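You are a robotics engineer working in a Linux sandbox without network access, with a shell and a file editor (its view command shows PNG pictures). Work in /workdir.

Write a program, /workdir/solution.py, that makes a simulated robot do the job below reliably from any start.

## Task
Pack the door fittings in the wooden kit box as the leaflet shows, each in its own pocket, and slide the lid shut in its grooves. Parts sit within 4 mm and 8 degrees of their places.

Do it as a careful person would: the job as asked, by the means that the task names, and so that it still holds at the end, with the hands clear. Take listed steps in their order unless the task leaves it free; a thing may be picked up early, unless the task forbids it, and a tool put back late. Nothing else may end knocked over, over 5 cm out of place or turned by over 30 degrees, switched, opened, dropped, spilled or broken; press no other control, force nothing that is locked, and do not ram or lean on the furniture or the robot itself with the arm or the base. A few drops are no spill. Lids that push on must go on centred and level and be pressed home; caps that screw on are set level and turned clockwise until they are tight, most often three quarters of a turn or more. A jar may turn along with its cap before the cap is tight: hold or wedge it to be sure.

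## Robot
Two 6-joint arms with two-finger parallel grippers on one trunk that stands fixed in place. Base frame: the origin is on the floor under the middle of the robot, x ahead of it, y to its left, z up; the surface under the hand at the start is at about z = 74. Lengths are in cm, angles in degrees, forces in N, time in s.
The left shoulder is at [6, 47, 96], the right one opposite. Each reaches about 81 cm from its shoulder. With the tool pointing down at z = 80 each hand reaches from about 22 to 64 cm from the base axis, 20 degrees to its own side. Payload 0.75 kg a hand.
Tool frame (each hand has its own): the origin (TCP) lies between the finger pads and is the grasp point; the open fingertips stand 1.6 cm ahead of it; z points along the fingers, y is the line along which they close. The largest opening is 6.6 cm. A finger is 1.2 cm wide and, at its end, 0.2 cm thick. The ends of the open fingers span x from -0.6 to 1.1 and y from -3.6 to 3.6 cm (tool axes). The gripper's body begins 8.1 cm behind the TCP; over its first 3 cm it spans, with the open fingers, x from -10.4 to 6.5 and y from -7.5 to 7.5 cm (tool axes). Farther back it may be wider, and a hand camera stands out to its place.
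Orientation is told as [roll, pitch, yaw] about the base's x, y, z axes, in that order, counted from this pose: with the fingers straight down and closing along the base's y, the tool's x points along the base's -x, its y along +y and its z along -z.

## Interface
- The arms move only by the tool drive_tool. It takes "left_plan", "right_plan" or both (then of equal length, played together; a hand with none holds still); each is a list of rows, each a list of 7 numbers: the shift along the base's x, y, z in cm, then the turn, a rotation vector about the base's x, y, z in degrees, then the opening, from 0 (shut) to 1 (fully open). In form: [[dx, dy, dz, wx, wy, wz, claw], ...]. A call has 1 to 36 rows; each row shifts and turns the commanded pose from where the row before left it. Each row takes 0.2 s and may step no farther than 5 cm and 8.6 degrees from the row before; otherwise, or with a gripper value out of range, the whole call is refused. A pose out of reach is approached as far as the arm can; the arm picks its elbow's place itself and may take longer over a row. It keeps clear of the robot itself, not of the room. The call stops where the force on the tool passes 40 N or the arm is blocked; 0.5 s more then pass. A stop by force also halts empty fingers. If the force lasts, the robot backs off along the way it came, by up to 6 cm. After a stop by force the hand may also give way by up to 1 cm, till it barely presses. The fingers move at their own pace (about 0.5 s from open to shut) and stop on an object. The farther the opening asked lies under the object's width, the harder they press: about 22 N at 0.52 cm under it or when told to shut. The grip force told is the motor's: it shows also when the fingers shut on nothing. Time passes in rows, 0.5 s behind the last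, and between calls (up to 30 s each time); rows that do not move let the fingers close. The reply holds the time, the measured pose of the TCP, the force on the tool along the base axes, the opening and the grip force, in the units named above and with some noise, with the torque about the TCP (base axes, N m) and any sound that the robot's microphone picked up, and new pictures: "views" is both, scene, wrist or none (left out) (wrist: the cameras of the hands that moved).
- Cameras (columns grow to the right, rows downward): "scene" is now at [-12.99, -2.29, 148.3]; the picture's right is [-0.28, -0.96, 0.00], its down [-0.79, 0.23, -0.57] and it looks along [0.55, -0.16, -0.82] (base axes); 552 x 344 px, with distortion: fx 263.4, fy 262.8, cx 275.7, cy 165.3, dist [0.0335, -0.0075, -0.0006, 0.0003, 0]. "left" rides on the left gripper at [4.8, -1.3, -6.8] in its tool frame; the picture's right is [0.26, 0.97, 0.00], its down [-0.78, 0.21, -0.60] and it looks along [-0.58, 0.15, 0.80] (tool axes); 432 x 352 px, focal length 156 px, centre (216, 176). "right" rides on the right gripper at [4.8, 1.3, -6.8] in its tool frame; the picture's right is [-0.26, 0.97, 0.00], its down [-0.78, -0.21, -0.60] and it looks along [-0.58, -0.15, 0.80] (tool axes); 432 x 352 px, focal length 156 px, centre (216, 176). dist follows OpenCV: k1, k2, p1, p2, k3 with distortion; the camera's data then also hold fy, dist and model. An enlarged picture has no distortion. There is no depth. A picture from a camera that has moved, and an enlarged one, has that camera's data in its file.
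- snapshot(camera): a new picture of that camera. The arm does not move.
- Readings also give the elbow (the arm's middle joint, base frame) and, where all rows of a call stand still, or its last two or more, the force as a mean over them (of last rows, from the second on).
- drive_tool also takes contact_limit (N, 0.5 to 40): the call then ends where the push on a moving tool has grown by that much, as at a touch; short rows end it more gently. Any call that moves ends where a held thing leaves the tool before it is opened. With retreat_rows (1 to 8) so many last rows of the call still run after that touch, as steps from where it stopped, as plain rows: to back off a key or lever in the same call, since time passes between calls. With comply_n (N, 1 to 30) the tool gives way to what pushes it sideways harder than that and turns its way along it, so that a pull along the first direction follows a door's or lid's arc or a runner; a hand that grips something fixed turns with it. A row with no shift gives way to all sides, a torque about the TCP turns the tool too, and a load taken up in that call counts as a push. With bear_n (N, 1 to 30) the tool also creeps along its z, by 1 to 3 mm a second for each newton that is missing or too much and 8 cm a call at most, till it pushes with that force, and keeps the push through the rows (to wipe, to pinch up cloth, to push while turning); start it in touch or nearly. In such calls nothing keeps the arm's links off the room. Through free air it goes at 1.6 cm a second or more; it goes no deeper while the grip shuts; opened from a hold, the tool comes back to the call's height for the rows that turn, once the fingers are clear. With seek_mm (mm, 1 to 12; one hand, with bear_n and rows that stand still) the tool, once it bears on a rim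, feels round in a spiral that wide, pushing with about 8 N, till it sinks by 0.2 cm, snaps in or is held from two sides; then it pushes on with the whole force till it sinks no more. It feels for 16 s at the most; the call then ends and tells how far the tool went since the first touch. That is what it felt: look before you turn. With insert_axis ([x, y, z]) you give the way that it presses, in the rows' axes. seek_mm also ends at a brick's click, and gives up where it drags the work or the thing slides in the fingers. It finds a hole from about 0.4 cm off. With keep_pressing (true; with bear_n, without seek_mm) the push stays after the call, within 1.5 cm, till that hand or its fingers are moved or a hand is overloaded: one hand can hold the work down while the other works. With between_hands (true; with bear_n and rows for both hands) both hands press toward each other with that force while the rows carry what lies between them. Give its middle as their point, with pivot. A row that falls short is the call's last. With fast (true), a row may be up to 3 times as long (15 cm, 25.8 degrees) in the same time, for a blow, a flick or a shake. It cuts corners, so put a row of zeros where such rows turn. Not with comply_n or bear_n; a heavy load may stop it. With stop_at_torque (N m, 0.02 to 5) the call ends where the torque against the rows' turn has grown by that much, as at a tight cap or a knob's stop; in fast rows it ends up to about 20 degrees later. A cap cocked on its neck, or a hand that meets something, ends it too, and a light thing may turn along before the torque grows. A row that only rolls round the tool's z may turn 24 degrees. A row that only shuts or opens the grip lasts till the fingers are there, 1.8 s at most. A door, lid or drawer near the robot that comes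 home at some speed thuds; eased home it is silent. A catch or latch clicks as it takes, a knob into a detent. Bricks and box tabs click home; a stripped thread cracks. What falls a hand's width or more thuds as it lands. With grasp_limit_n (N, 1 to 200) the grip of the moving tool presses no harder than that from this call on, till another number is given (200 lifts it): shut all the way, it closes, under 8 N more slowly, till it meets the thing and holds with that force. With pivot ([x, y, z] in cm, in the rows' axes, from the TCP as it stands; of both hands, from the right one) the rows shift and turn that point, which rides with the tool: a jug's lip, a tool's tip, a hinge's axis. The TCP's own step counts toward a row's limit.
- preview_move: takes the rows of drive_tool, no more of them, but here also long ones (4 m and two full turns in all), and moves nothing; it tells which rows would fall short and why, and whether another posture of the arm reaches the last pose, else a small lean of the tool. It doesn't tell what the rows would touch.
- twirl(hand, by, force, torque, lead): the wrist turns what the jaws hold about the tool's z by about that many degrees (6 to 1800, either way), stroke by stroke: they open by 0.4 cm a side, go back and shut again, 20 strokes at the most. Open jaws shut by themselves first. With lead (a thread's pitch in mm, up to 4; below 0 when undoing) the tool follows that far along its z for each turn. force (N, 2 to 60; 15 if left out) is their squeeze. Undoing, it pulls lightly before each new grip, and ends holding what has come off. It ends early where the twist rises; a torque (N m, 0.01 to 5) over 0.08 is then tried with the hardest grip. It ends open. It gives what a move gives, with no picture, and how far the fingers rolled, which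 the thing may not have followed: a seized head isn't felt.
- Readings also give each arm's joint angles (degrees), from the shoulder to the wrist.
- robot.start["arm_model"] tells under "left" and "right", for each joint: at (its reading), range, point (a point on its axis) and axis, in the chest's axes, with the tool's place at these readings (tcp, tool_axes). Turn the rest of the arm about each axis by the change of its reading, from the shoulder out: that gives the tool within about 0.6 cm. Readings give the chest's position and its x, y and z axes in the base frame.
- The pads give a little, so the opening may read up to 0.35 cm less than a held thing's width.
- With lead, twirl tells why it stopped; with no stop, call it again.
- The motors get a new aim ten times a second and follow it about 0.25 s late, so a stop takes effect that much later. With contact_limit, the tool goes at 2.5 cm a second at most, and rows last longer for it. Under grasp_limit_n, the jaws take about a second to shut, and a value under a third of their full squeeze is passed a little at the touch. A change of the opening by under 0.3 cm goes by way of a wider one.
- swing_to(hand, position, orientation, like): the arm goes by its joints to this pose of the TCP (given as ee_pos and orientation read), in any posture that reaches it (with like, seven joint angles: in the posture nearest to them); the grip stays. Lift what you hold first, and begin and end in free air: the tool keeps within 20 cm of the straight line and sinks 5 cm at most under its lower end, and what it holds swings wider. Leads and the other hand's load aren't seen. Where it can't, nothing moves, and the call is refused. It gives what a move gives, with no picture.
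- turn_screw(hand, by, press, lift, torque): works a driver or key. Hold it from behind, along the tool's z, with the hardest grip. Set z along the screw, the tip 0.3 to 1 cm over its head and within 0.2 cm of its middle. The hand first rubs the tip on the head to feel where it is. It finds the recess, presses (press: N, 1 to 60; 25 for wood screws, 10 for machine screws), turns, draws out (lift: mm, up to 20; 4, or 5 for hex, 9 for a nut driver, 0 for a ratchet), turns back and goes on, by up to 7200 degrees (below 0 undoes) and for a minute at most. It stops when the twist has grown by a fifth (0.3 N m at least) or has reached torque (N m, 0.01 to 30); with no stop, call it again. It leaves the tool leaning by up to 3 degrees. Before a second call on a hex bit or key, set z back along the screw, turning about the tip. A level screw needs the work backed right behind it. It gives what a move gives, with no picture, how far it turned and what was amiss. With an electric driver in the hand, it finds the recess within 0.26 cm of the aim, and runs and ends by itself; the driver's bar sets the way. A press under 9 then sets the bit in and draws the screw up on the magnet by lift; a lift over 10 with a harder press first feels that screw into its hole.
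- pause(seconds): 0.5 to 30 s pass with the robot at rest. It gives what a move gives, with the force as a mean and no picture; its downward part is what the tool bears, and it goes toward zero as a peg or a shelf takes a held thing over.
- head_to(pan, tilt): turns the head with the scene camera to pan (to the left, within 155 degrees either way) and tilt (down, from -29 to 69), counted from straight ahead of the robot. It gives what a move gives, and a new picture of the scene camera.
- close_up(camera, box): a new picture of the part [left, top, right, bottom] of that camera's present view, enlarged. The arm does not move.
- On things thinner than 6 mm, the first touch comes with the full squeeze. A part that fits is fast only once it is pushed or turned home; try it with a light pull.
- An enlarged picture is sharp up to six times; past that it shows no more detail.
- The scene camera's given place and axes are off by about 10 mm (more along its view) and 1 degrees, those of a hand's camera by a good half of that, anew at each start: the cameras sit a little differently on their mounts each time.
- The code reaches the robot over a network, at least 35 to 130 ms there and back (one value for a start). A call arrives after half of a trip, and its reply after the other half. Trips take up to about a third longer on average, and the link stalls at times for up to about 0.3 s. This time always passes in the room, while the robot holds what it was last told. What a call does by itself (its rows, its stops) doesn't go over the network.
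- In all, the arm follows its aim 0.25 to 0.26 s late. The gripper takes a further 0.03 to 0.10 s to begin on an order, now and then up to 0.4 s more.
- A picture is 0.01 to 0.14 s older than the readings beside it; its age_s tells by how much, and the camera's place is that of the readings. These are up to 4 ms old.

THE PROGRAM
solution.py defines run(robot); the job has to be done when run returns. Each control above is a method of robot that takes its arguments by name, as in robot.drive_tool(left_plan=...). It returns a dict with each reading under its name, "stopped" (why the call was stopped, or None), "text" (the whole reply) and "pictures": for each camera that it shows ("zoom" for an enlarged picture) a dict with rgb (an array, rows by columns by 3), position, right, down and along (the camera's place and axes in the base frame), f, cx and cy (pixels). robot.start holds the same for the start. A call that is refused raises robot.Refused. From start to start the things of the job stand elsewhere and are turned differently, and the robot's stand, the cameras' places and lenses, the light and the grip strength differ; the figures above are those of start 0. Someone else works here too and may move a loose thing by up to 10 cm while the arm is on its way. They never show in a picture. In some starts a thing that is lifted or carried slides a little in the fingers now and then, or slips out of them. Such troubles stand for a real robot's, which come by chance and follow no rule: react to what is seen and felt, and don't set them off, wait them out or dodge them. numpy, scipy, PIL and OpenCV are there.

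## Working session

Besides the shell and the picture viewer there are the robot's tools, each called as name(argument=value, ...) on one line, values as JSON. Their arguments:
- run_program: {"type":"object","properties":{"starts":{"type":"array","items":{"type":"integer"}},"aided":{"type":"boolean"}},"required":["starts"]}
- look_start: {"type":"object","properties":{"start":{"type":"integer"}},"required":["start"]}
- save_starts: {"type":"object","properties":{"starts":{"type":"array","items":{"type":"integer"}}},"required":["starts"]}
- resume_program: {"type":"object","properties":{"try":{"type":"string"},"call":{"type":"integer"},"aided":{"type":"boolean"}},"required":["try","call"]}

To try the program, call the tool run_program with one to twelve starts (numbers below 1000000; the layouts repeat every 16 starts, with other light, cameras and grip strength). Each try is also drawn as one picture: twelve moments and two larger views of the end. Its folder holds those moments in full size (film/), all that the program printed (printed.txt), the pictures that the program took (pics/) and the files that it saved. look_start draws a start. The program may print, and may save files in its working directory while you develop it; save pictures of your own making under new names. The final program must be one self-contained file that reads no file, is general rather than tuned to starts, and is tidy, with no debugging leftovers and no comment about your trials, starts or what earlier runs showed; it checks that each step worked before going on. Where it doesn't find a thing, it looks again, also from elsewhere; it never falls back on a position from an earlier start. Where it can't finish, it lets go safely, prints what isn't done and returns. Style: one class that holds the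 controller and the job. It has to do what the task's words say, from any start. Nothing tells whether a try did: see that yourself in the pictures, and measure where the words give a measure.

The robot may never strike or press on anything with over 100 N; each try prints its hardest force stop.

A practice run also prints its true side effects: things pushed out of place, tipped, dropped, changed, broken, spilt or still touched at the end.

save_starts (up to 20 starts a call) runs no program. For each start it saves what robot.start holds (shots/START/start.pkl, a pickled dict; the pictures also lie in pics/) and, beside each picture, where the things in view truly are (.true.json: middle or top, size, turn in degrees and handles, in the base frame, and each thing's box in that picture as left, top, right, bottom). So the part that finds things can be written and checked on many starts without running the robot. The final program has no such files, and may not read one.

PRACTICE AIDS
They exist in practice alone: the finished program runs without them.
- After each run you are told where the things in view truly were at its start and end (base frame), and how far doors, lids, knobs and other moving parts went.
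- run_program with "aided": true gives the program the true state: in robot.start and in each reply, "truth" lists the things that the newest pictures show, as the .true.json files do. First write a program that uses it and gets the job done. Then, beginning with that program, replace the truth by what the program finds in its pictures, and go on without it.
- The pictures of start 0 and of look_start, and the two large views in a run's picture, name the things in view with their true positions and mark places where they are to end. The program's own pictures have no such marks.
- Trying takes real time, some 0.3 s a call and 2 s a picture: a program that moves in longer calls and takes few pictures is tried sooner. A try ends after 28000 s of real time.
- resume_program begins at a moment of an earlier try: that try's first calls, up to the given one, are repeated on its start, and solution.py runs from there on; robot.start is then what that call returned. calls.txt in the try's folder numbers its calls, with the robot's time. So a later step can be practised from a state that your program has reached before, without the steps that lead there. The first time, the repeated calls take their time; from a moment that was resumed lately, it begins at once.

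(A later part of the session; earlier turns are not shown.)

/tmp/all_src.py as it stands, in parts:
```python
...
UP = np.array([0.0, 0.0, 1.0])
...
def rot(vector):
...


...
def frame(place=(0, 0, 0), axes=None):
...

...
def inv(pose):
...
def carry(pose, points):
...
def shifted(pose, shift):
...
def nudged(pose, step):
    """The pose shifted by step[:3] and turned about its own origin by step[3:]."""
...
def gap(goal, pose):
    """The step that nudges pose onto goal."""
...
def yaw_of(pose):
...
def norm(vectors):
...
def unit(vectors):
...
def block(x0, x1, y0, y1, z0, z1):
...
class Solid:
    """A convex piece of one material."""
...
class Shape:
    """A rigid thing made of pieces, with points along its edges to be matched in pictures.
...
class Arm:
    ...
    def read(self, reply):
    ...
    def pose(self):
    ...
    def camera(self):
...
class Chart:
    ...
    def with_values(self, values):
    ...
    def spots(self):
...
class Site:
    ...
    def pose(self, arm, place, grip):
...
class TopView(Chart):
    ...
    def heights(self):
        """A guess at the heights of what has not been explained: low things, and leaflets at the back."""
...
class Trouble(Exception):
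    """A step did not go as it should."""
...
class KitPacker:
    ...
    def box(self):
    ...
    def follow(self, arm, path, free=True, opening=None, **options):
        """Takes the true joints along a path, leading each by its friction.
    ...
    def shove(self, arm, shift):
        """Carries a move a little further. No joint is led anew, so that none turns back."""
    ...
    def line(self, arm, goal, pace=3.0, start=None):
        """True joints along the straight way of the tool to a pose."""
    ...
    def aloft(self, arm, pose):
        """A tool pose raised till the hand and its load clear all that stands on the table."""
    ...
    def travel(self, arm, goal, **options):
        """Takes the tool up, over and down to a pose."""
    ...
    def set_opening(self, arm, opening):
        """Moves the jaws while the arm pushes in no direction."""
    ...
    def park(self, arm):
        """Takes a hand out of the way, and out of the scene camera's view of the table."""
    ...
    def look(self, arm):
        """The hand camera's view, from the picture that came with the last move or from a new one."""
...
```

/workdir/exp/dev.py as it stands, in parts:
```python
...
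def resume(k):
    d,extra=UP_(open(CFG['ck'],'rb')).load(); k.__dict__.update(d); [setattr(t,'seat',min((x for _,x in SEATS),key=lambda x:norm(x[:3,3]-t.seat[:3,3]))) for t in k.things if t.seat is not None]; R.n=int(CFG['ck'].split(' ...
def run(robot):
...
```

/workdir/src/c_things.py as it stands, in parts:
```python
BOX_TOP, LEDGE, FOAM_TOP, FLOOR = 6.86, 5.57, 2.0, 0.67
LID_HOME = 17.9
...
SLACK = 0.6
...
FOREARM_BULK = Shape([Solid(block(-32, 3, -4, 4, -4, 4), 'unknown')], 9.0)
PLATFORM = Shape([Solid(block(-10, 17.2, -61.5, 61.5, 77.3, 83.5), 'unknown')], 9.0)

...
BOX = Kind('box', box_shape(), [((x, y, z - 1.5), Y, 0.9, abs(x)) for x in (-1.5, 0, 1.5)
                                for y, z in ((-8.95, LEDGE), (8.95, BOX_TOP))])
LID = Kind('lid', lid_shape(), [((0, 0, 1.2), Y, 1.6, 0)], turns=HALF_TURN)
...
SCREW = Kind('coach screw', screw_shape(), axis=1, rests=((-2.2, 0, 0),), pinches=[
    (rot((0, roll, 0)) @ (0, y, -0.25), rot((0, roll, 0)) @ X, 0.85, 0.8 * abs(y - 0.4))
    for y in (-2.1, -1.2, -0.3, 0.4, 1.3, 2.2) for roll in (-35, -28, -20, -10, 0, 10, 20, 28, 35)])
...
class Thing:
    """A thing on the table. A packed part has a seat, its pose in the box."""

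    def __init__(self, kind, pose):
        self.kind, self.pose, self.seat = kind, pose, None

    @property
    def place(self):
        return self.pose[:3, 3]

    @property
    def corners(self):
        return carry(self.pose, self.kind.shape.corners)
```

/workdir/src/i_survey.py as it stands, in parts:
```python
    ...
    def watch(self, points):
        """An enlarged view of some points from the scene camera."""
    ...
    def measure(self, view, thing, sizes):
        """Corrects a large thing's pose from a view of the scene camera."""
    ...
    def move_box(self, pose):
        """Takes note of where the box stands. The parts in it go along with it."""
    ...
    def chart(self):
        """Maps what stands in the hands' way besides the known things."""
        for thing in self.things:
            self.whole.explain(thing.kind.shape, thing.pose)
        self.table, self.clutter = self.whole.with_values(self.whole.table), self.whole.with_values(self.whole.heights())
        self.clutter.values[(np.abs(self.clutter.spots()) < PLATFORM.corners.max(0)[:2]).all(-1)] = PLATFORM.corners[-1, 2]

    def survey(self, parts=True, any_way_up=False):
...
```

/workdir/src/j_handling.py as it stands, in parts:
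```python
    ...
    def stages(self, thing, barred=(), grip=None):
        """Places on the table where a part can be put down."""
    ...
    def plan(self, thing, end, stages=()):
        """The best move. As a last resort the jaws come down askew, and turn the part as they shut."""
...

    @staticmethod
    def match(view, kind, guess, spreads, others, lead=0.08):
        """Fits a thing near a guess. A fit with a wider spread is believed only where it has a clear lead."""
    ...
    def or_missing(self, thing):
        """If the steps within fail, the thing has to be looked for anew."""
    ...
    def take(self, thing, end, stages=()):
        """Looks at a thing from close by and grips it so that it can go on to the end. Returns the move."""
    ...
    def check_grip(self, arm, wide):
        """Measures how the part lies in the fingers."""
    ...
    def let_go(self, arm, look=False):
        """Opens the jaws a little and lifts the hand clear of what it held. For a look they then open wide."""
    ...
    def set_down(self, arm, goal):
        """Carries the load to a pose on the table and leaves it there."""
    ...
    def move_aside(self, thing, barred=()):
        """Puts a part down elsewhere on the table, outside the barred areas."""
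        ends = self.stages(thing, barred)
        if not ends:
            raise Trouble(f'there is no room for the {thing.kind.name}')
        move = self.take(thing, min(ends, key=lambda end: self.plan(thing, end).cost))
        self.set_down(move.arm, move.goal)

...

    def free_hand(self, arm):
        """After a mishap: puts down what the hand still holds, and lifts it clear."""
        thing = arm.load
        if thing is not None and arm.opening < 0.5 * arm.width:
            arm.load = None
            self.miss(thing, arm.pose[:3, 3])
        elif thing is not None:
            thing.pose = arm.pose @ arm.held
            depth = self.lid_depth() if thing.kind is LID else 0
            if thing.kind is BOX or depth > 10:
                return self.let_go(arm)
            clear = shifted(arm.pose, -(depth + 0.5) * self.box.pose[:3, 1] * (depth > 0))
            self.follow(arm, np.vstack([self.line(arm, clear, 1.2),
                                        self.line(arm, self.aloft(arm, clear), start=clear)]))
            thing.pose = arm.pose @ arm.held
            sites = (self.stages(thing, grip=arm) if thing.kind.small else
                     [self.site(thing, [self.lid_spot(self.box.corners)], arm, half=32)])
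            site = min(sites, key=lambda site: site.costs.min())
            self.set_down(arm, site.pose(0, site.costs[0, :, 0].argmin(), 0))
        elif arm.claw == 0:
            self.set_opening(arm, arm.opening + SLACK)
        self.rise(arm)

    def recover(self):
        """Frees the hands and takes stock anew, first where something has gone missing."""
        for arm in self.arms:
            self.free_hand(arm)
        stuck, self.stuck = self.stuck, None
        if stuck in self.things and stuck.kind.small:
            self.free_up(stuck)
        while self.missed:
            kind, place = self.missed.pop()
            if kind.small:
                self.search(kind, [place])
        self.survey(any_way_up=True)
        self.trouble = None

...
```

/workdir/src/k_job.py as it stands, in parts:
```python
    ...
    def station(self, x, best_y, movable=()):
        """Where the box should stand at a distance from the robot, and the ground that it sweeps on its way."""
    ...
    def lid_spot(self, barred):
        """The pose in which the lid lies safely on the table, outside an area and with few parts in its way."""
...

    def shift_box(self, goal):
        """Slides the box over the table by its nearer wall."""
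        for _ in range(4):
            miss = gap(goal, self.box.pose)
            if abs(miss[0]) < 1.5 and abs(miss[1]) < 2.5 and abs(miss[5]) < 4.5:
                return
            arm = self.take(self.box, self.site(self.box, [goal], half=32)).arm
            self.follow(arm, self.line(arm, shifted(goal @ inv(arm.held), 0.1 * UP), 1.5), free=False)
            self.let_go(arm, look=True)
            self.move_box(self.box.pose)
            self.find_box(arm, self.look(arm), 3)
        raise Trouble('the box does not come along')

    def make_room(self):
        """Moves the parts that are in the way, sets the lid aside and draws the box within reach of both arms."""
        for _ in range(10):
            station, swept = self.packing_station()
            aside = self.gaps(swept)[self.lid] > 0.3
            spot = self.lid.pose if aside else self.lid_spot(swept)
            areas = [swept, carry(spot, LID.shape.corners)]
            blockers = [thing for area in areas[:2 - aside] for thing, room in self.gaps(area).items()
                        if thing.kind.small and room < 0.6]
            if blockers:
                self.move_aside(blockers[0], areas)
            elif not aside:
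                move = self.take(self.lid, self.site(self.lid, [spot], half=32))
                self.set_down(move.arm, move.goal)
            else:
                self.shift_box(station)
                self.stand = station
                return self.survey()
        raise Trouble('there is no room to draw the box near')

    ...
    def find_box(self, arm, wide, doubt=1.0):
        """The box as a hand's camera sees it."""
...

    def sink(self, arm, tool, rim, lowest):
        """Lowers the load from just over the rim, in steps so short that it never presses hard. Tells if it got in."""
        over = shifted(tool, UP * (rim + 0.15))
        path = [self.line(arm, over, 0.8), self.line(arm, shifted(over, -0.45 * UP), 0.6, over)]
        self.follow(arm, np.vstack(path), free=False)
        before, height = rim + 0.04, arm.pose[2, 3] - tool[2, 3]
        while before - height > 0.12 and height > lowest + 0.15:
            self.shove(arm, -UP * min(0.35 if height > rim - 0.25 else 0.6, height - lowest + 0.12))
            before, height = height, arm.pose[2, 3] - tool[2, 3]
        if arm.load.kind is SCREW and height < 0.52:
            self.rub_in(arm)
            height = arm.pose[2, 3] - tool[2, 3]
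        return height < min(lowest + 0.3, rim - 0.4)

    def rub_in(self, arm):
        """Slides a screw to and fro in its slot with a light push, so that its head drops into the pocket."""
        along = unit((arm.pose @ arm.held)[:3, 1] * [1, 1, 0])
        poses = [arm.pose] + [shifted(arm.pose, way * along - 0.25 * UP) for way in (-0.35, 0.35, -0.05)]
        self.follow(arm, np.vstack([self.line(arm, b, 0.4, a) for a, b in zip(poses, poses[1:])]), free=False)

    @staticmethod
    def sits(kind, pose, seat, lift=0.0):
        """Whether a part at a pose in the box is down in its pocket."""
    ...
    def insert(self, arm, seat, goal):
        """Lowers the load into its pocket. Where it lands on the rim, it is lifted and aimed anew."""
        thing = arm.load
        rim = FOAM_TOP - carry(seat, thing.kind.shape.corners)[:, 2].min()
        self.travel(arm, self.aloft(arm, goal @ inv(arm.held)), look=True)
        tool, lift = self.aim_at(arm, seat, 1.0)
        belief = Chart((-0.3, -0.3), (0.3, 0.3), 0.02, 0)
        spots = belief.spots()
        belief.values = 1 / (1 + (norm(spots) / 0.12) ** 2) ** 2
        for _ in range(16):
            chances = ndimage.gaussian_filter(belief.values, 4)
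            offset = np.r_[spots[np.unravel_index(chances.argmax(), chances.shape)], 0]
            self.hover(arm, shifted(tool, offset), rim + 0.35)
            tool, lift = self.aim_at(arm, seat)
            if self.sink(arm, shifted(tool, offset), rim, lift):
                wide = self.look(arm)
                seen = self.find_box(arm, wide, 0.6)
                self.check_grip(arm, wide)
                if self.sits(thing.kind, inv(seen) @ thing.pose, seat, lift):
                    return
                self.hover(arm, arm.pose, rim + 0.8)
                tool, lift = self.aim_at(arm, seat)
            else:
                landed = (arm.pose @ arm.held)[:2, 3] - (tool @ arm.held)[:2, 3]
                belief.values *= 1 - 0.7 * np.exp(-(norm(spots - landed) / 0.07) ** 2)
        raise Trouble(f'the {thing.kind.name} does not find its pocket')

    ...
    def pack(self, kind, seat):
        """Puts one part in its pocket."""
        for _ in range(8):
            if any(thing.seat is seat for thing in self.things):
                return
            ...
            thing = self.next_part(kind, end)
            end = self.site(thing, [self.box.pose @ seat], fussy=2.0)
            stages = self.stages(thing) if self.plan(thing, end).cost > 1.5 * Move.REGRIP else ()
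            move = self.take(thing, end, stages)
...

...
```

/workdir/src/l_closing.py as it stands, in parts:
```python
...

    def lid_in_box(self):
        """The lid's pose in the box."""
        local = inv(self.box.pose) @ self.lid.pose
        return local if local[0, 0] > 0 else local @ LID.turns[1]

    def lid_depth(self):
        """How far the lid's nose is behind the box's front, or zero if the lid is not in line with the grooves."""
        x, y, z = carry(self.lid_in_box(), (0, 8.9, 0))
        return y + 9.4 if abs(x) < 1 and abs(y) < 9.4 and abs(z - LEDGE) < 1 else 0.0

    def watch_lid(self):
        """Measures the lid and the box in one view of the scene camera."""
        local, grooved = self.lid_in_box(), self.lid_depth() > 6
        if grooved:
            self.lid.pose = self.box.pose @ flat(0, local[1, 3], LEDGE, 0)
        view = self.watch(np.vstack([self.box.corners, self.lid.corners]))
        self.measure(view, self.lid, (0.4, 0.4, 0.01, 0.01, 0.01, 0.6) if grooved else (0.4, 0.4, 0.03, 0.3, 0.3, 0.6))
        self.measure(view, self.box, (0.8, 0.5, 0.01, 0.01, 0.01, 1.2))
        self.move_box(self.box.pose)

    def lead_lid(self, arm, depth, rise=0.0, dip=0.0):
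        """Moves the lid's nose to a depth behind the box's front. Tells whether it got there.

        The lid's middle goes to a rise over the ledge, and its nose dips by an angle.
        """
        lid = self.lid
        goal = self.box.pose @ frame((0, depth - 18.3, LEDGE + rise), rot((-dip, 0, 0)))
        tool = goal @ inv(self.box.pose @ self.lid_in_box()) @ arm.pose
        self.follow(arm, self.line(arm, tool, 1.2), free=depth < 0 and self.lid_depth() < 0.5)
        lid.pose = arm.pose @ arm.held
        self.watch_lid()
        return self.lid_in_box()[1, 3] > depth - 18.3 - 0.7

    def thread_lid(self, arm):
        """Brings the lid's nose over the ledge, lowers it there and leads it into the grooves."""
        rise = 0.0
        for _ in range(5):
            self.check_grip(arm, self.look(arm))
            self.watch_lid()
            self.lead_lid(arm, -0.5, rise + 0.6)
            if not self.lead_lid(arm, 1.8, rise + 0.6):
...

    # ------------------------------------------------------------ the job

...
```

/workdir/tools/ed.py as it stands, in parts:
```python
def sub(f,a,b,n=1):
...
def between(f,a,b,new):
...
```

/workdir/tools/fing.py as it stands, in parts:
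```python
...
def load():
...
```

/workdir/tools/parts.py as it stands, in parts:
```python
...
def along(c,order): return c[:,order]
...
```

View /tmp/a.png

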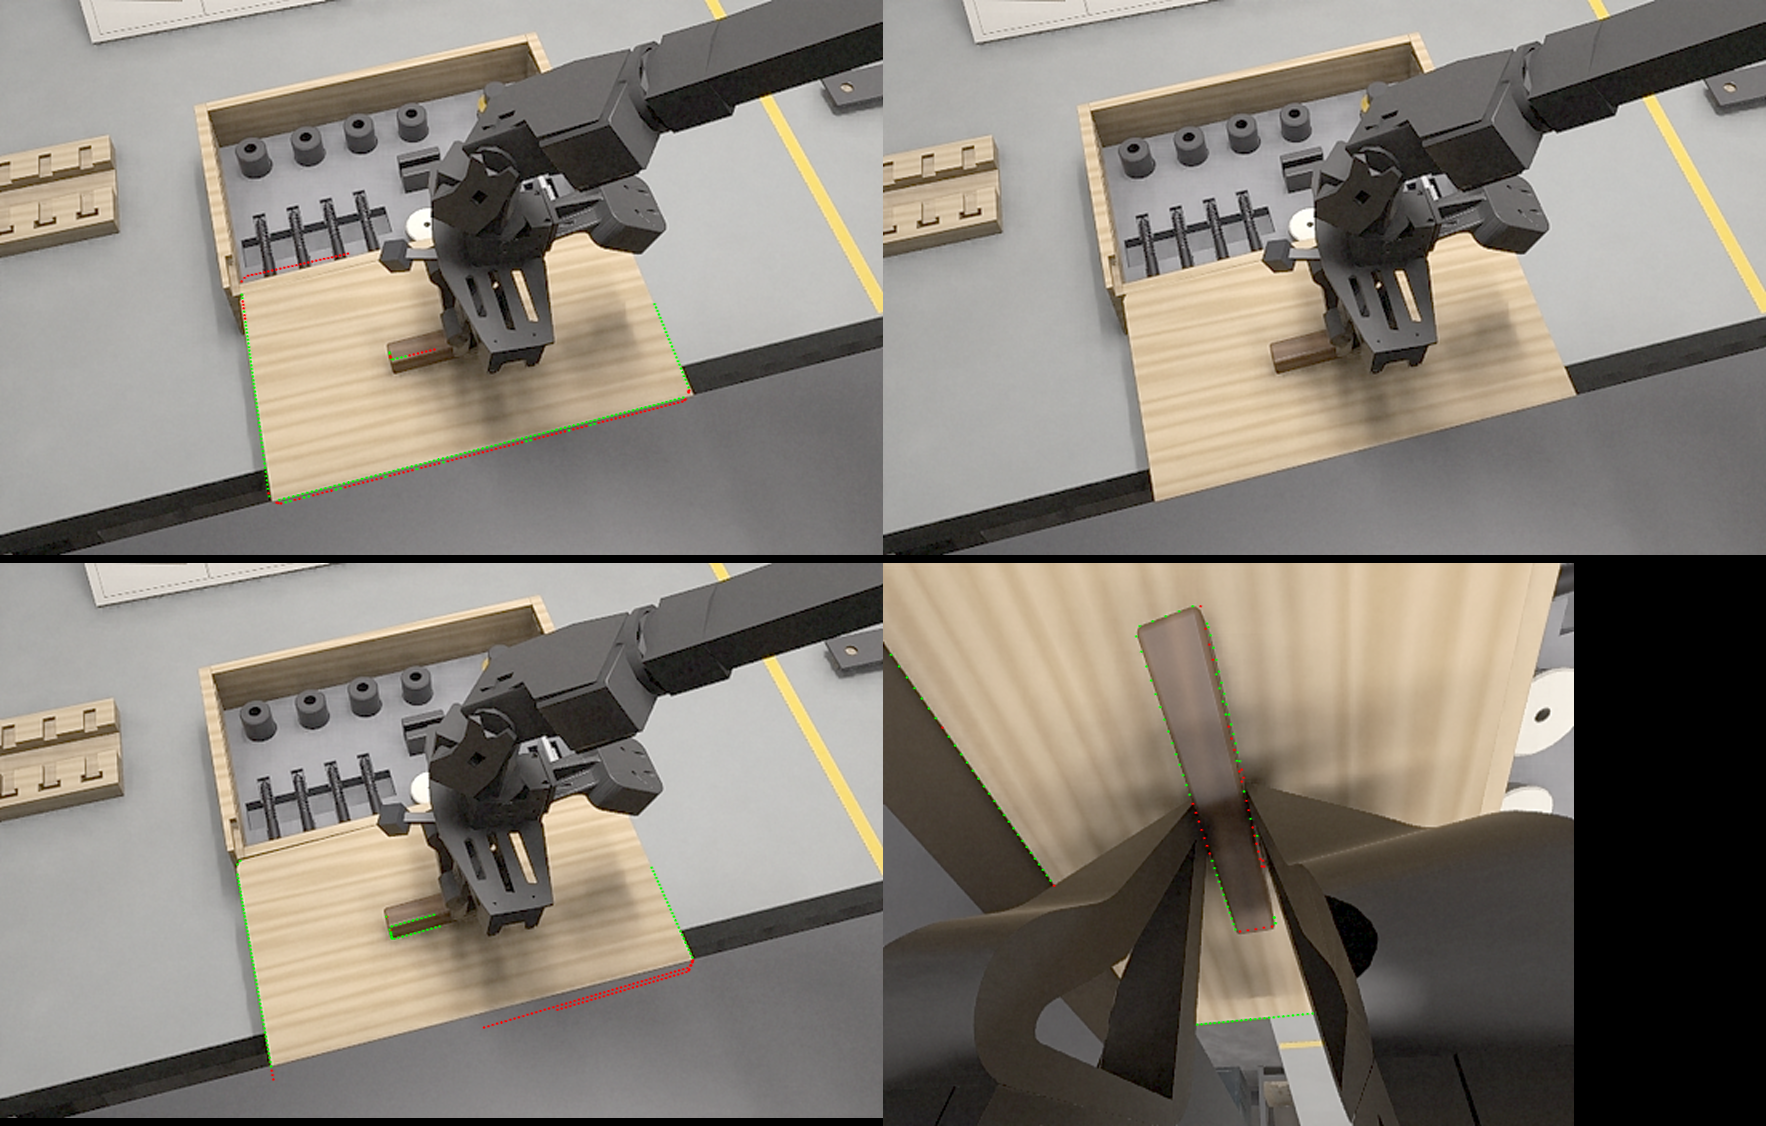

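```bash
cd /workdir; cp -r src exp/src_ctx7; cat > /tmp/e.py <<'EOF'
exec(open('/workdir/tools/ed.py').read())
sub('src/c_things.py',"PLATFORM = Shape([Solid(block(-10, 17.2, -61.5, 61.5, 77.3, 83.5), 'unknown')], 9.0)",
"PLATFORM_EDGE, PLATFORM_TOP = 17.2, 83.5\nPLATFORM = Shape([Solid(block(-10, PLATFORM_EDGE + 2.1, -61.5, 61.5, 77.3, PLATFORM_TOP), 'unknown')], 9.0)")
sub('src/i_survey.py',"""        self.table, self.clutter = self.whole.with_values(self.whole.table), self.whole.with_values(self.whole.heights())
        self.clutter.values[(np.abs(self.clutter.spots()) < PLATFORM.corners.max(0)[:2]).all(-1)] = PLATFORM.corners[-1, 2]
""","""        self.table = self.whole.with_values(self.whole.table)
        self.clutter = self.whole.with_values(self.whole.heights())
        self.clutter.values[(np.abs(self.clutter.spots()) < (PLATFORM_EDGE, 61.5)).all(-1)] = PLATFORM_TOP
""")
between('src/l_closing.py',"    def lid_in_box(self):","    # ------------------------------------------------------------ the job",'''    def lid_in_box(self):
        """The lid's pose in the box."""
        local = inv(self.box.pose) @ self.lid.pose
        return local if local[0, 0] > 0 else local @ LID.turns[1]

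    def nose(self):
        """Where the middle of the lid's nose is: aside of, behind and above the middle of the ledge's front edge."""
        return carry(self.lid_in_box(), (0, 8.9, 0)) - (0, -9.4, LEDGE)

    def nosing(self, depth, rise=0.0, dip=0.0, aside=0.0, skew=0.0):
        """The lid's pose with its nose at a depth and aside, its middle risen over the ledge, dipped and skewed."""
        axes = rot((0, 0, skew)) @ rot((-dip, 0, 0))
        return self.box.pose @ frame((*((aside, depth - 9.4) - 8.9 * axes[:2, 1]), LEDGE + rise), axes)

    def watch_lid(self):
        """Measures the lid and the box in one view of the scene camera."""
        lid = self.lid
        if lid.seat is not None:
            lid.pose = self.nosing(self.nose()[1])
        view = self.watch(np.vstack([self.box.corners, lid.corners]))
        tilt = 0.3 if lid.seat is None else 0.01
        self.measure(view, lid, (0.4, 0.4, 0.02, tilt, tilt, 0.6))
        self.measure(view, self.box, (0.8, 0.5, 0.01, 0.01, 0.01, 1.2))
        if lid.seat is not None:
            lid.seat = self.lid_in_box()
        self.move_box(self.box.pose)

    def lead_lid(self, arm, *goals, free=False):
        """Leads the lid through poses, and measures where it has got to. Tells whether its nose came along."""
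        held = inv(self.box.pose @ self.lid_in_box()) @ arm.pose
        tools = [arm.pose] + [goal @ held for goal in goals]
        depth = carry(inv(self.box.pose) @ goals[-1], (0, 8.9, 0))[1] + 9.4
        self.follow(arm, np.vstack([self.line(arm, b, 1.2, a) for a, b in zip(tools, tools[1:])]), free=free)
        self.lid.pose = arm.pose @ arm.held
        self.watch_lid()
        return self.nose()[1] > depth - 0.5

    def thread_lid(self, arm):
        """Takes the lid's nose over the ledge, one corner first, lowers it there and leads it into the grooves."""
        for side, rise in ((1, 0.55), (-1, 0.55), (1, 0.8), (-1, 0.3), (1, 0.3), (-1, 0.8)):
            self.check_grip(arm, self.look(arm))
            self.watch_lid()
            self.lead_lid(arm, self.nosing(-1.5, rise, 0, -0.35 * side, 4 * side), free=True)
            over = self.lead_lid(arm, self.nosing(-1.2, rise, 0, -0.35 * side, 4 * side),
                                 self.nosing(0.4, rise, 0, -0.35 * side, 4 * side),
                                 self.nosing(0.4, rise, 0, 0.5 * side, 4 * side), self.nosing(1.7, rise, 0, 0.3 * side))
            if over and self.lead_lid(arm, self.nosing(1.7, 0.3, 4), self.nosing(3.4, 0.3, 4), self.nosing(4.8, 0.1, 1)):
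                aside, _, height = self.nose()
                if abs(aside) < 0.4 and height < 0.45:
                    self.lid.seat = self.lid_in_box()
                    return
            self.lead_lid(arm, self.nosing(min(self.nose()[1], 1.7), max(self.nose()[2], 0.2)), self.nosing(-1.5, rise))
        raise Trouble('the lid does not find its grooves')

    def close_lid(self):
        """Pushes the box away till the lid has room to go in, and slides the lid shut."""
        for _ in range(4):
            lid = self.lid
            if lid.seat is None:
                self.shift_box(self.station(49 if yaw_of(self.box.pose) < 0 else self.box.place[0], -9)[0])
            else:
                with self.or_missing(lid):
                    self.watch_lid()
                if self.nose()[1] > LID_HOME - 0.3 and abs(self.nose()[0]) < 0.4:
                    return
            end = self.site(lid, [self.nosing(-1.5, 0.9)] * (lid.seat is None) + [self.nosing(LID_HOME)], half=32)
            end.costs = end.costs.sum(1, keepdims=True)
            move = self.take(lid, end)
            arm = move.arm
            if lid.seat is None:
                self.travel(arm, move.goal @ inv(arm.held), look=True)
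                self.thread_lid(arm)
            else:
                self.watch_lid()
            for depth in (11, LID_HOME + 0.25):
                if self.nose()[1] < depth and not self.lead_lid(arm, self.nosing(depth)) and depth < LID_HOME:
                    raise Trouble('the lid sticks in its grooves')
            self.let_go(arm)
            self.park(arm)
        raise Trouble('the lid does not shut')

''')
between('src/j_handling.py',"    def free_hand(self, arm):","    def recover(self):",'''    def free_hand(self, arm):
        """After a mishap: puts down what the hand still holds, and lifts it clear."""
        thing = arm.load
        if thing is not None:
            thing.pose = arm.pose @ arm.held
            aside, depth, rise = self.nose() if thing.kind is LID else np.zeros(3)
            if thing.kind is BOX or thing.seat is not None and (depth > 10 or arm.opening < 0.5 * arm.width):
                return self.let_go(arm)
        if thing is not None and arm.opening < 0.5 * arm.width:
            arm.load = None
            self.miss(thing, arm.pose[:3, 3])
        elif thing is not None:
            within = abs(aside) < 1.5 and 0 < depth < 11 and rise < 2
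            clear = shifted(arm.pose, -(depth + 1) * self.box.pose[:3, 1] * within)
            self.follow(arm, np.vstack([self.line(arm, clear, 1.2),
                                        self.line(arm, self.aloft(arm, clear), start=clear)]))
            thing.pose, thing.seat = arm.pose @ arm.held, None
            sites = (self.stages(thing, grip=arm) if thing.kind.small else
                     [self.site(thing, [self.lid_spot(self.box.corners)], arm, half=32)])
            if not sites:
                raise Trouble(f'there is no room for the {thing.kind.name}')
            site = min(sites, key=lambda site: site.costs.min())
            self.set_down(arm, site.pose(0, site.costs[0, :, 0].argmin(), 0))
        elif arm.claw == 0:
            self.set_opening(arm, arm.opening + SLACK)
        self.rise(arm)

''')
between('src/k_job.py',"    def shift_box(self, goal):","    def make_room(self):",'''    def shift_box(self, goal):
        """Slides the box over the table by its nearer wall, aiming a little beyond the goal since the arm gives."""
        for attempt in range(5):
            miss = gap(goal, self.box.pose)
            if (np.abs(miss[[0, 1, 5]]) < (1.5, 2.5, 3.5 + 1.5 * attempt)).all():
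                return
            give = np.array([0.5, 0.5, 0, 0, 0, 5 if norm(miss[:2]) < 4 else 0])
            beyond = nudged(goal, np.clip(miss, -give, give))
            arm = self.take(self.box, self.site(self.box, [goal], half=32)).arm
            self.follow(arm, self.line(arm, shifted(beyond @ inv(arm.held), 0.1 * UP), 1.5), free=False)
            self.let_go(arm, look=True)
            self.move_box(self.box.pose)
            self.find_box(arm, self.look(arm), 3)
        raise Trouble('the box does not come along')

''')
EOF
python3 /tmp/e.py; grep -n "lid_depth" src/*.py; grep -n -E 'sink screw|grip coach|TROUBLE|sits|inspect' runs/026_start8/out.txt | head -60 | cut -c1-230
```

```text
62:[70 212]   grip coach screw at [29.48 19.69 74.59] left cost 5.1 tilt 20 final True op 1.7->0.8 held-plan [-0.03  0.    0.14  0.   -0.08 -0.  ]
69:[78 228]   sink screw True 4 hover [-0.05  0.09] end [ 0.15 -0.15 -0.   -0.49  0.17  0.26] rim 0.71 lift 0.0 [0.51, 0.38, 0.28] Fz -6.6 tilt 9
73:[80 228]   sits True [ 0.02 -0.08 -0.02] 0
76:[84 233]   sits True [ 0.08 -0.09  0.02] 0
77:[84 233]   inspect coach screw seated True TRUE [ 0.12 -0.07  0.  ] yaw 0 tilt 0
82:[88 243]   grip coach screw at [33.24 28.75 74.59] left cost 0.4 tilt 2 final True op 2.5->0.8 held-plan [ 0.1   0.    0.05  0.   -0.09  0.  ]
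87:[97 258]   sink screw True 5 hover [-0.05  0.07] end [ 0.05 -0.11 -0.1  -0.26 -0.65 -0.09] rim 0.71 lift 0.0 [0.67, 0.5, 0.32, 0.27] Fz -6.1 tilt 5
91:[99 259]   sits True [ 0.06 -0.08 -0.07] 0
94:[103 264]   sits True [-0.07 -0.1   0.02] 0
95:[103 264]   inspect coach screw seated True TRUE [-0.07 -0.18  0.  ] yaw 0 tilt 30
101:[107 274]   grip coach screw at [46.52 29.68 74.59] left cost 0.7 tilt 2 final True op 2.1->0.8 held-plan [ 0.02  0.   -0.05  0.   -0.02  0.  ]
106:[113 285]   sink screw False 2 hover [-0.08  0.06] end [ 0.31 -0.43  0.6  -0.83 -0.16  0.02] rim 0.71 lift 0.0 [0.03] Fz 5.4 tilt 1
110:[118 294]   sink screw False 3 hover [-0.03  0.02] end [ 0.18 -0.5   0.54 -0.64 -0.46 -0.36] rim 0.71 lift 0.0 [0.04, -0.06] Fz -4.8 tilt 3
114:[123 302]   sink screw True 3 hover [0.05 0.06] end [-0.01 -0.16 -0.06 -0.34 -0.34  0.06] rim 0.71 lift 0.0 [0.52, 0.07] Fz -5.2 tilt 0
118:[125 303]   sits True [ 0.06 -0.09 -0.08] 0
121:[129 309]   sits True [ 0.08  0.02 -0.01] 0
122:[129 309]   inspect coach screw seated True TRUE [0.02 0.02 0.  ] yaw 0 tilt 0
128:[134 319]   grip coach screw at [65.07 17.64 74.59] left cost 4.8 tilt 24 final True op 1.9->0.8 held-plan [ 0.21  0.    0.2  -0.    0.09  0.  ]
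135:[141 334]   sink screw False 3 hover [ 0.01 -0.09] end [ 0.16  0.02  0.33  0.46 -0.15  0.04] rim 0.71 lift 0.0 [0.16, 0.11] Fz -4.8 tilt 9
139:[144 339]   sink screw False 1 hover [-0.05  0.1 ] end [ 0.09 -0.03  0.67 -0.03 -0.17  0.24] rim 0.71 lift 0.0 [] Fz 5.2 tilt 9
143:[147 343]   sink screw False 1 hover [-0.06  0.07] end [ 0.16 -0.17  0.76 -0.4  -0.54  0.  ] rim 0.71 lift 0.0 [] Fz 6.3 tilt 10
147:[150 348]   sink screw False 1 hover [0.04 0.02] end [ 0.24 -0.2   0.67 -0.44  0.01  0.12] rim 0.71 lift 0.0 [] Fz 6.2 tilt 11
151:[153 353]   sink screw False 1 hover [-0.02  0.07] end [ 0.08 -0.19  0.8  -0.28 -0.03  0.23] rim 0.71 lift 0.0 [] Fz 5.6 tilt 10
155:[156 357]   sink screw False 1 hover [-0.01  0.07] end [ 0.14 -0.28  0.91 -0.4  -0.18  0.02] rim 0.71 lift 0.0 [] Fz 3.3 tilt 10
159:[159 361]   sink screw False 1 hover [ 0.07 -0.04] end [ 0.05 -0.2   0.79 -0.9  -0.11 -0.02] rim 0.71 lift 0.0 [] Fz 6.0 tilt 11
163:[162 366]   sink screw False 1 hover [ 0.13 -0.29] end [-0.08  0.03  0.65 -0.4   0.04 -0.19] rim 0.71 lift 0.0 [] Fz 7.2 tilt 11
167:[167 374]   sink screw False 3 hover [0.   0.07] end [ 0.04  0.04  0.47 -0.28  0.05  0.71] rim 0.71 lift 0.0 [0.0, 0.0] Fz -4.1 tilt 10
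171:[170 379]   sink screw False 1 hover [-0.05  0.15] end [ 0.11 -0.2   0.74 -0.17 -0.09  0.16] rim 0.71 lift 0.0 [] Fz 4.3 tilt 11
175:[173 383]   sink screw False 1 hover [-0.07  0.01] end [ 0.15 -0.14  0.78 -0.22  0.09 -0.1 ] rim 0.71 lift 0.0 [] Fz 6.4 tilt 11
179:[176 388]   sink screw False 1 hover [0.03 0.08] end [ 0.01 -0.22  0.82 -0.46 -0.15 -0.21] rim 0.71 lift 0.0 [] Fz 6.9 tilt 12
183:[179 392]   sink screw False 1 hover [-0.17  0.04] end [ 0.08 -0.18  0.81 -0.44  0.07  0.21] rim 0.71 lift 0.0 [] Fz 7.0 tilt 12
187:[182 396]   sink screw False 1 hover [-0.12  0.1 ] end [ 0.22 -0.37  0.81 -0.88 -0.38 -0.08] rim 0.71 lift 0.0 [] Fz 7.1 tilt 12
191:[185 401]   sink screw False 1 hover [ 0.05 -0.08] end [ 0.17 -0.31  0.77 -0.81 -0.22  0.4 ] rim 0.71 lift 0.0 [] Fz 5.7 tilt 12
195:[188 405]   sink screw False 1 hover [0.   0.11] end [ 0.1  -0.26  0.84 -0.55 -0.2   0.07] rim 0.71 lift 0.0 [] Fz 3.8 tilt 12
196:[188 405] TROUBLE the coach screw does not find its pocket in ['persist', 'pack', 'pack', 'insert']
209:[207 439]   grip coach screw at [42.45 27.04 74.59] left cost 0.4 tilt 2 final True op 2.5->0.8 held-plan [ 0.02  0.   -0.    0.   -0.22  0.  ]
214:[214 454]   sink screw True 3 hover [-0.23  0.08] end [ 0.17 -0.04 -0.07 -0.31 -0.29  0.11] rim 0.71 lift 0.0 [0.47, 0.03] Fz -3.8 tilt 0
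218:[216 454]   sits True [-0.04 -0.08 -0.06] 1
222:[220 460]   sits True [ 0.03  0.05 -0.03] 1
223:[220 460]   inspect coach screw seated True TRUE [-0.08  0.02  0.  ] yaw 0 tilt 0
238:[237 498]   sits True [-0.1   0.1   0.01] 0
242:[241 502]   sits True [-0.08  0.08  0.02] 0
243:[241 502]   inspect floor guide seated True TRUE [-0.02  0.19 -0.05] yaw 0 tilt 0
257:[253 521]   sits True [-0.   -0.05 -0.04] 0
260:[257 525]   sits True [ 0.01 -0.06 -0.01] 0
261:[257 525]   inspect anti-jump disc seated True TRUE [-0.01 -0.06 -0.03] yaw 75 tilt 0
274:[269 545]   sits True [-0.1   0.03 -0.02] 0
277:[273 549]   sits True [-0.08  0.02 -0.03] 0
278:[273 549]   inspect anti-jump disc seated True TRUE [-0.12  0.11 -0.03] yaw -100 tilt 0
298:[294 584]   sits True [-0.02  0.06 -0.1 ] 0
301:[298 588]   sits True [-0.03  0.06 -0.17] 0
302:[298 588]   inspect track stop seated True TRUE [-0.11  0.09 -0.05] yaw 0 tilt 0
324:[322 631]   sits True [-0.02  0.07 -0.09] 0
327:[326 636]   sits True [-0.05  0.06 -0.14] 0
328:[326 636]   inspect track stop seated True TRUE [-0.11  0.14 -0.05] yaw -180 tilt 0
343:[339 656]   sits True [ 0.06 -0.02 -0.06] 0
346:[343 660]   sits True [ 0.07 -0.06 -0.05] 0
347:[343 660]   inspect wax pot seated True TRUE [ 0.02  0.05 -0.05] yaw -98 tilt 0
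368:[366 702]   sits True [-0.01 -0.03  0.07] 0
371:[370 706]   sits True [-0.07  0.02 -0.07] 0
```

```bash
cd /workdir; python3 tools/sum.py 026; grep -h 'sink screw False' runs/026_start{2,4,5,7,9}/out.txt | cut -c1-200 | head -50; grep -n -E 'grip coach|TROUBLE|set_down' runs/026_start2/out.txt | cut -c1-170 | head -60
```

```text
== 026_start2 [779 1500] END real 1543 cpu 171 DONE grips 43 landings missed {'screw': 4, 'disc': 1, 'stop': 2, 'spacer': 1}
   [32 99]   lid_spot [ 35.5 -38.5] -114 inland 5.8 room 2.3
   [42 134]   lid_spot [ 35.5 -38.5] -114 inland 5.8 room 2.3
   [53 158]   lid_spot [ 36.  -37.5] -114 inland 6.2 room 2.8
   [63 186]   lid_spot [ 36.  -37.5] -114 inland 6.2 room 5.0
   [71 211] TROUBLE the box is not where it was in ['make_room', 'shift_box', 'take', 'sight']
   [128 323] TROUBLE there is no way to grip the coach screw in ['persist', 'pack', 'pack', 'take']
   [142 356] TROUBLE the screw rest is not where it was in ['pack', 'take', 'sight_neighbours', 'sight']
   [184 454] TROUBLE the screw rest is not where it was in ['pack', 'take', 'sight_neighbours', 'sight']
   [194 474] TROUBLE the screw rest is not where it was in ['pack', 'take', 'sight_neighbours', 'sight']
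   [226 528] TROUBLE the screw rest is not where it was in ['pack', 'take', 'sight_neighbours', 'sight']
   [237 548] TROUBLE the coach screw lies badly in the fingers in ['pack', 'pack', 'insert', 'aim_at']
   [264 599] TROUBLE the screw rest is not where it was in ['pack', 'take', 'sight_neighbours', 'sight']
   [278 624] TROUBLE the coach screw lies badly in the fingers in ['pack', 'pack', 'insert', 'aim_at']
   ... 24
== 026_start4 [388 755] END real 865 cpu 86 DONE grips 20 landings missed {'stop': 2, 'spacer': 5}
   [32 97]   lid_spot [ 32.  -42.5] -90 inland 8.2 room 0.6
   [41 133]   lid_spot [ 32.  -42.5] -90 inland 8.2 room 0.6
   [52 165]   lid_spot [ 32.  -42.5] -90 inland 8.2 room 2.0
   [304 605] TROUBLE the wall spacer is not where it was in ['pack', 'take', 'sight_neighbours', 'sight']
   [323 636] TROUBLE the wall spacer is not where it was in ['pack', 'pack', 'take', 'sight']
   [358 694]   check_packing empty 0 TRUE-OFF ['coach screw [-0.04 -0.01  0.  ] tilt 30']
== 026_start5 [423 793] END real 926 cpu 89 DONE grips 21 landings missed {'screw': 3, 'stop': 4, 'spacer': 4}
   [32 97]   lid_spot [ 31. -43.] -78 inland 6.5 room 0.8
   [42 132]   lid_spot [ 31. -43.] -78 inland 6.5 room 1.3
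   [122 288] TROUBLE the coach screw is not where it was in ['pack', 'pack', 'take', 'sight']
   [159 352]   inspect coach screw seated False TRUE [-0.04 -0.02  0.  ] yaw 0 tilt 0
   [394 735]   check_packing empty 0 TRUE-OFF ['coach screw [0.03 0.14 0.  ] tilt 30', 'coach screw [-0.07  0.11  0.  ] tilt 30']
== 026_start7 [346 673] END real 796 cpu 76 DONE grips 18 landings missed {'guide': 2, 'disc': 1, 'spacer': 1}
   [32 99]   lid_spot [ 30.  -69.5] -90 inland 6.0 room 1.0
   [315 606]   check_packing empty 0 TRUE-OFF ['coach screw [-0.04  0.04  0.  ] tilt 30']
== 026_start8 [777 1369] END real 1572 cpu 151 NOT DONE grips 43 landings missed {'screw': 18, 'stop': 2, 'spacer': 7}
   [36 117]   lid_spot [ 33.  -42.5] -84 inland 7.8 room 0.0
   [45 151]   lid_spot [ 33.  -42.5] -84 inland 7.8 room 2.8
   [188 405] TROUBLE the coach screw does not find its pocket in ['persist', 'pack', 'pack', 'insert']
   [441 812]   check_packing empty 0 TRUE-OFF ['coach screw [-0.15  0.1   0.  ] tilt 30']
   [492 884] TROUBLE the lid does not find its grooves in ['persist', 'close_lid', 'close_lid', 'thread_lid']
   [494 887]   lid_spot [ 33.5 -42. ] -90 inland 8.2 room 2.3
   [524 936] TROUBLE the lid is not where it was in ['lead_lid', 'g', 'watch_lid', 'measure']
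   [526 938]   lid_spot [ 33.5 -42. ] -90 inland 8.2 room 2.3
   [584 1017] TROUBLE the lid sticks in its grooves in ['work', 'persist', 'close_lid', 'close_lid']
   [586 1020]   lid_spot [ 33.5 -42. ] -90 inland 8.2 room 2.3
   [626 1094] TROUBLE the box does not come along in ['persist', 'close_lid', 'close_lid', 'shift_box']
   [663 1161] TROUBLE the box does not come along in ['persist', 'close_lid', 'close_lid', 'shift_box']
   [701 1229] TROUBLE the box does not come along in ['persist', 'close_lid', 'close_lid', 'shift_box']
   ... 15
== 026_start9 [384 712] END real 825 cpu 90 DONE grips 20 landings missed {'disc': 2, 'spacer': 2}
   [32 97]   lid_spot [ 31.5 -33. ] -84 inland 7.2 room 2.8
   [250 503]   STOP stopped in row 11 (left hand): the held thing left the tool; the commanded pose is now the measured one
   [250 503] TROUBLE stopped in row 11 (left hand): the held thing left the tool; the commanded pose is now the measured one in ['pack', 'insert', 'travel', 'follow']
   [338 636]   check_packing empty 0 TRUE-OFF []
[235 546]   sink screw False 1 hover [ 0.09 -0.1 ] end [-0.01  0.01  0.63 -0.15  0.38  0.23] rim 0.71 lift 0.45 [] Fz 7.6 tilt 57
[273 617]   sink screw False 1 hover [ 0.27 -0.01] end [ 0.05 -0.15  0.65 -0.52 -0.18  0.28] rim 0.71 lift 0.0 [] Fz 7.4 tilt 58
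[276 622]   sink screw False 1 hover [ 0.01 -0.1 ] end [ 0.05 -0.1   0.57 -0.62  0.42  0.25] rim 0.71 lift 0.45 [] Fz 5.3 tilt 58
[315 694]   sink screw False 2 hover [ 0.4  -0.14] end [ 0.02 -0.07  0.61 -0.09  0.13 -0.1 ] rim 0.71 lift 0.45 [0.02] Fz 10.6 tilt 55
[91 234]   sink screw False 1 hover [-0.22  0.03] end [ 0.14 -0.15  0.73 -0.26 -0.12 -0.06] rim 0.71 lift 0.0 [] Fz 4.8 tilt 0
[142 329]   sink screw False 3 hover [-0.2   0.29] end [ 0.25 -0.5   0.38 -0.77  0.22 -0.22] rim 0.71 lift 0.0 [0.08, -0.02] Fz -3.7 tilt 1
[147 337]   sink screw False 3 hover [-0.16  0.29] end [ 0.   -0.46  0.46 -0.89  0.01 -0.45] rim 0.71 lift 0.0 [-0.03, -0.1] Fz -4.3 tilt 5
44:[42 134]   set_down [40.38 17.88 75.91] 90
50:[47 148]   grip coach screw at [48.28 10.52 74.59] left cost 4.2 tilt 24 final True op 1.9->0.77 held-plan [ 0.04  0.    0.16 -0.   -0.05 -0.  ]
53:[53 158]   set_down [69.12 23.12 74.59] 90
61:[63 186]   set_down [ 53.62 -47.12  75.8 ] -90
66:[70 205]   set_down [ 36.  -37.5  74. ] -114
68:[71 211] TROUBLE the box is not where it was in ['make_room', 'shift_box', 'take', 'sight']
86:[98 275]   grip coach screw at [58.57 18.89 76.29] left cost 8.6 tilt 28 final True op 1.7->0.77 held-plan [-0.02  0.    0.01 -0.    0.06  0.  ]
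107:[115 303]   grip coach screw at [56.02 26.27 74.59] left cost 2.3 tilt 1 final True op 1.7->0.79 held-plan [-0.01  0.    0.21  0.    0.22  0.  ]
122:[128 323] TROUBLE there is no way to grip the coach screw in ['persist', 'pack', 'pack', 'take']
132:[142 356] TROUBLE the screw rest is not where it was in ['pack', 'take', 'sight_neighbours', 'sight']
137:[146 362]   grip coach screw at [69.33 23.04 74.59] left cost 43.9 tilt 38 final False op 1.9->0.77 held-plan [ 0.29  0.    0.1   0.    0.56 -0.  ]
140:[152 373]   set_down [56.62  1.62 74.59] 90
144:[158 395]   grip coach screw at [56.84  1.32 74.59] right cost 24.8 tilt 41 final False op 1.7->0.79 held-plan [ 0.25  0.    0.1  -0.   -0.01  0.  ]
147:[164 406]   set_down [ 53.88 -33.38  74.59] 150
152:[168 415]   grip coach screw at [ 54.17 -33.2   74.59] right cost 1.4 tilt 2 final True op 2.5->0.79 held-plan [-0.06  0.   -0.06  0.    0.06  0.  ]
171:[184 454] TROUBLE the screw rest is not where it was in ['pack', 'take', 'sight_neighbours', 'sight']
175:[187 460]   grip coach screw at [68.94 14.65 74.59] left cost 48.6 tilt 32 final False op 1.9->0.81 held-plan [0.2  0.   0.12 0.   0.22 0.  ]
178:[193 470]   set_down [72.12 20.38 74.59] 60
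180:[194 474] TROUBLE the screw rest is not where it was in ['pack', 'take', 'sight_neighbours', 'sight']
184:[198 480]   grip coach screw at [72.56 20.23 74.59] left cost 33.5 tilt 37 final False op 1.9->0.77 held-plan [ 0.32  0.    0.12  0.    0.56 -0.  ]
187:[204 489]   set_down [72.12 20.38 74.59] 30
192:[208 497]   grip coach screw at [72.31 20.32 74.59] left cost 32.4 tilt 37 final False op 1.9->0.77 held-plan [ 0.27  0.    0.16  0.    0.17 -0.  ]
195:[214 506]   set_down [72.12 20.38 74.59] 30
200:[219 516]   grip coach screw at [72.34 20.1  74.59] left cost 31.8 tilt 37 final False op 1.9->0.77 held-plan [ 0.28  0.    0.14 -0.    0.17  0.  ]
203:[225 524]   set_down [71.88 20.38 74.59] 30
205:[226 528] TROUBLE the screw rest is not where it was in ['pack', 'take', 'sight_neighbours', 'sight']
209:[230 534]   grip coach screw at [72.   20.29 74.59] left cost 14.8 tilt 38 final True op 1.9->0.77 held-plan [ 0.24  0.    0.08  0.    0.53 -0.  ]
220:[237 548] TROUBLE the coach screw lies badly in the fingers in ['pack', 'pack', 'insert', 'aim_at']
223:[244 562]   set_down [71.88 20.38 74.59] 30
233:[257 586]   grip coach screw at [72.58 19.97 74.59] left cost 33.4 tilt 38 final False op 1.9->0.79 held-plan [0.26 0.   0.05 0.   0.36 0.  ]
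236:[263 596]   set_down [71.88 20.12 74.59] 30
238:[264 599] TROUBLE the screw rest is not where it was in ['pack', 'take', 'sight_neighbours', 'sight']
242:[268 605]   grip coach screw at [72.03 20.05 74.59] left cost 15.0 tilt 37 final True op 1.9->0.77 held-plan [ 0.25  0.    0.18 -0.    0.43 -0.  ]
257:[278 624] TROUBLE the coach screw lies badly in the fingers in ['pack', 'pack', 'insert', 'aim_at']
260:[285 638]   set_down [71.62 20.12 74.59] 30
270:[298 662]   grip coach screw at [72.18 19.72 74.59] left cost 31.8 tilt 37 final False op 1.9->0.77 held-plan [ 0.25  0.    0.14 -0.    0.19  0.  ]
273:[304 671]   set_down [71.62 20.38 74.59] 30
278:[309 681]   grip coach screw at [71.64 20.33 74.59] left cost 13.7 tilt 38 final True op 1.9->0.77 held-plan [ 0.28  0.    0.03 -0.    0.59  0.  ]
289:[317 696] TROUBLE the coach screw lies badly in the fingers in ['pack', 'pack', 'insert', 'aim_at']
292:[324 710]   set_down [71.88 20.38 74.59] 30
302:[336 734]   grip coach screw at [72.4  20.28 74.59] left cost 33.2 tilt 37 final False op 1.9->0.79 held-plan [ 0.16  0.    0.16 -0.    0.23  0.  ]
305:[342 743]   set_down [71.88 20.12 74.59] 30
307:[343 748] TROUBLE the screw rest is not where it was in ['pack', 'take', 'sight_neighbours', 'sight']
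311:[347 754]   grip coach screw at [71.69 20.18 74.59] left cost 14.3 tilt 38 final True op 1.9->0.77 held-plan [ 0.26  0.    0.15 -0.    0.53  0.  ]
315:[349 760] TROUBLE the coach screw lies badly in the fingers in ['pack', 'pack', 'insert', 'aim_at']
318:[356 773]   set_down [71.62 20.12 74.59] 30
328:[369 798]   grip coach screw at [72.23 19.6  74.59] left cost 32.4 tilt 38 final False op 1.9->0.77 held-plan [0.25 0.   0.08 0.   0.36 0.  ]
331:[375 806]   set_down [71.62 20.12 74.59] 30
336:[380 816]   grip coach screw at [71.92 20.06 74.59] left cost 14.8 tilt 38 final True op 1.9->0.79 held-plan [ 0.16  0.    0.2  -0.    0.31  0.  ]
340:[382 822] TROUBLE the coach screw lies badly in the fingers in ['pack', 'pack', 'insert', 'aim_at']
343:[389 836]   set_down [71.88 20.12 74.59] 30
350:[398 853] TROUBLE the screw rest is not where it was in ['pack', 'take', 'sight_neighbours', 'sight']
354:[402 859]   grip coach screw at [72.29 19.85 74.59] left cost 32.7 tilt 38 final False op 1.9->0.77 held-plan [ 0.27  0.    0.11 -0.    0.52 -0.  ]
357:[408 868]   set_down [71.88 20.12 74.59] 30
362:[413 877]   grip coach screw at [71.84 19.81 74.59] left cost 15.2 tilt 38 final True op 1.9->0.79 held-plan [0.21 0.   0.12 0.   0.34 0.  ]
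366:[415 883] TROUBLE the coach screw lies badly in the fingers in ['pack', 'pack', 'insert', 'aim_at']
369:[422 897]   set_down [71.62 20.12 74.59] 30
379:[435 921]   grip coach screw at [72.24 19.85 74.59] left cost 32.2 tilt 37 final False op 1.9->0.77 held-plan [ 0.23  0.    0.14  0.    0.15 -0.  ]
382:[441 930]   set_down [71.62 20.12 74.59] 30
387:[446 940]   grip coach screw at [71.78 19.99 74.59] left cost 14.5 tilt 37 final True op 1.9->0.77 held-plan [ 0.21  0.    0.13 -0.    0.09 -0.  ]
```

```bash
cd /workdir; cat > /tmp/e.py <<'EOF'
exec(open('/workdir/tools/ed.py').read())
between('src/k_job.py',"    def sink(self, arm","    @staticmethod\n    def sits",'''    def sink(self, arm, tool, rim, lowest):
        """Lowers the load from just over the rim, in steps so short that it never presses hard. Tells if it got in."""
        over = shifted(tool, UP * (rim + 0.15))
        path = [self.line(arm, over, 0.8), self.line(arm, shifted(over, -0.45 * UP), 0.6, over)]
        self.follow(arm, np.vstack(path), free=False)
        before, height = rim + 0.04, arm.pose[2, 3] - tool[2, 3]
        if arm.load.kind is SCREW:
            self.shove(arm, -0.55 * UP)
            self.rub_in(arm)
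            return arm.pose[2, 3] - tool[2, 3] < lowest + 0.3
        while before - height > 0.12 and height > lowest + 0.15:
            self.shove(arm, -UP * min(0.35 if height > rim - 0.25 else 0.6, height - lowest + 0.12))
            before, height = height, arm.pose[2, 3] - tool[2, 3]
        return height < min(lowest + 0.3, rim - 0.4)

    def rub_in(self, arm):
        """Slides a screw to and fro in its slot with a light push, so that its head drops into the pocket."""
        along = unit((arm.pose @ arm.held)[:3, 1] * [1, 1, 0])
        poses = [arm.pose] + [shifted(arm.pose, way * along - 0.35 * UP) for way in (-0.35, 0.35, -0.05)]
        self.follow(arm, np.vstack([self.line(arm, b, 0.4, a) for a, b in zip(poses, poses[1:])]), free=False)

''')
sub('src/k_job.py',"        for _ in range(16):\n            chances","        for _ in range(6 if thing.kind is SCREW else 14):\n            chances")
sub('src/k_job.py',"""            end = self.site(thing, [self.box.pose @ seat], fussy=2.0)
""","""            end = self.site(thing, [self.box.pose @ seat], fussy=2.0 + 3 * thing.snags)
""")
sub('src/c_things.py','''    """A thing on the table. A packed part has a seat, its pose in the box."""

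    def __init__(self, kind, pose):
        self.kind, self.pose, self.seat = kind, pose, None
''','''    """A thing on the table. What is packed has a seat, its pose in the box. Snags are mishaps in the hand."""

    def __init__(self, kind, pose):
        self.kind, self.pose, self.seat, self.snags = kind, pose, None, 0
''')
sub('src/j_handling.py',"thing.pose, thing.seat = arm.pose @ arm.held, None\n","thing.pose, thing.seat, thing.snags = arm.pose @ arm.held, None, thing.snags + 1\n")
sub('src/j_handling.py',"key=lambda end: self.plan(thing, end).cost))","key=lambda end: self.plan(thing, end).cost + 2 * end.costs.min()))")
sub('exp/dev.py',"k.__dict__.update(d); ","k.__dict__.update(d); [setattr(t,'snags',getattr(t,'snags',0)) for t in k.things]; ")
sub('exp/dev.py',"for t in k.things if t.seat is not None]","for t in k.things if t.seat is not None and t.kind.small]")
EOF
python3 /tmp/e.py; python3 tools/build.py exp/dev.py exp/e7.py; echo '{"ck": "/workdir/runs/026_start9/dbg/ck338.pkl"}' > dev.json
```

```text
2413 lines
```

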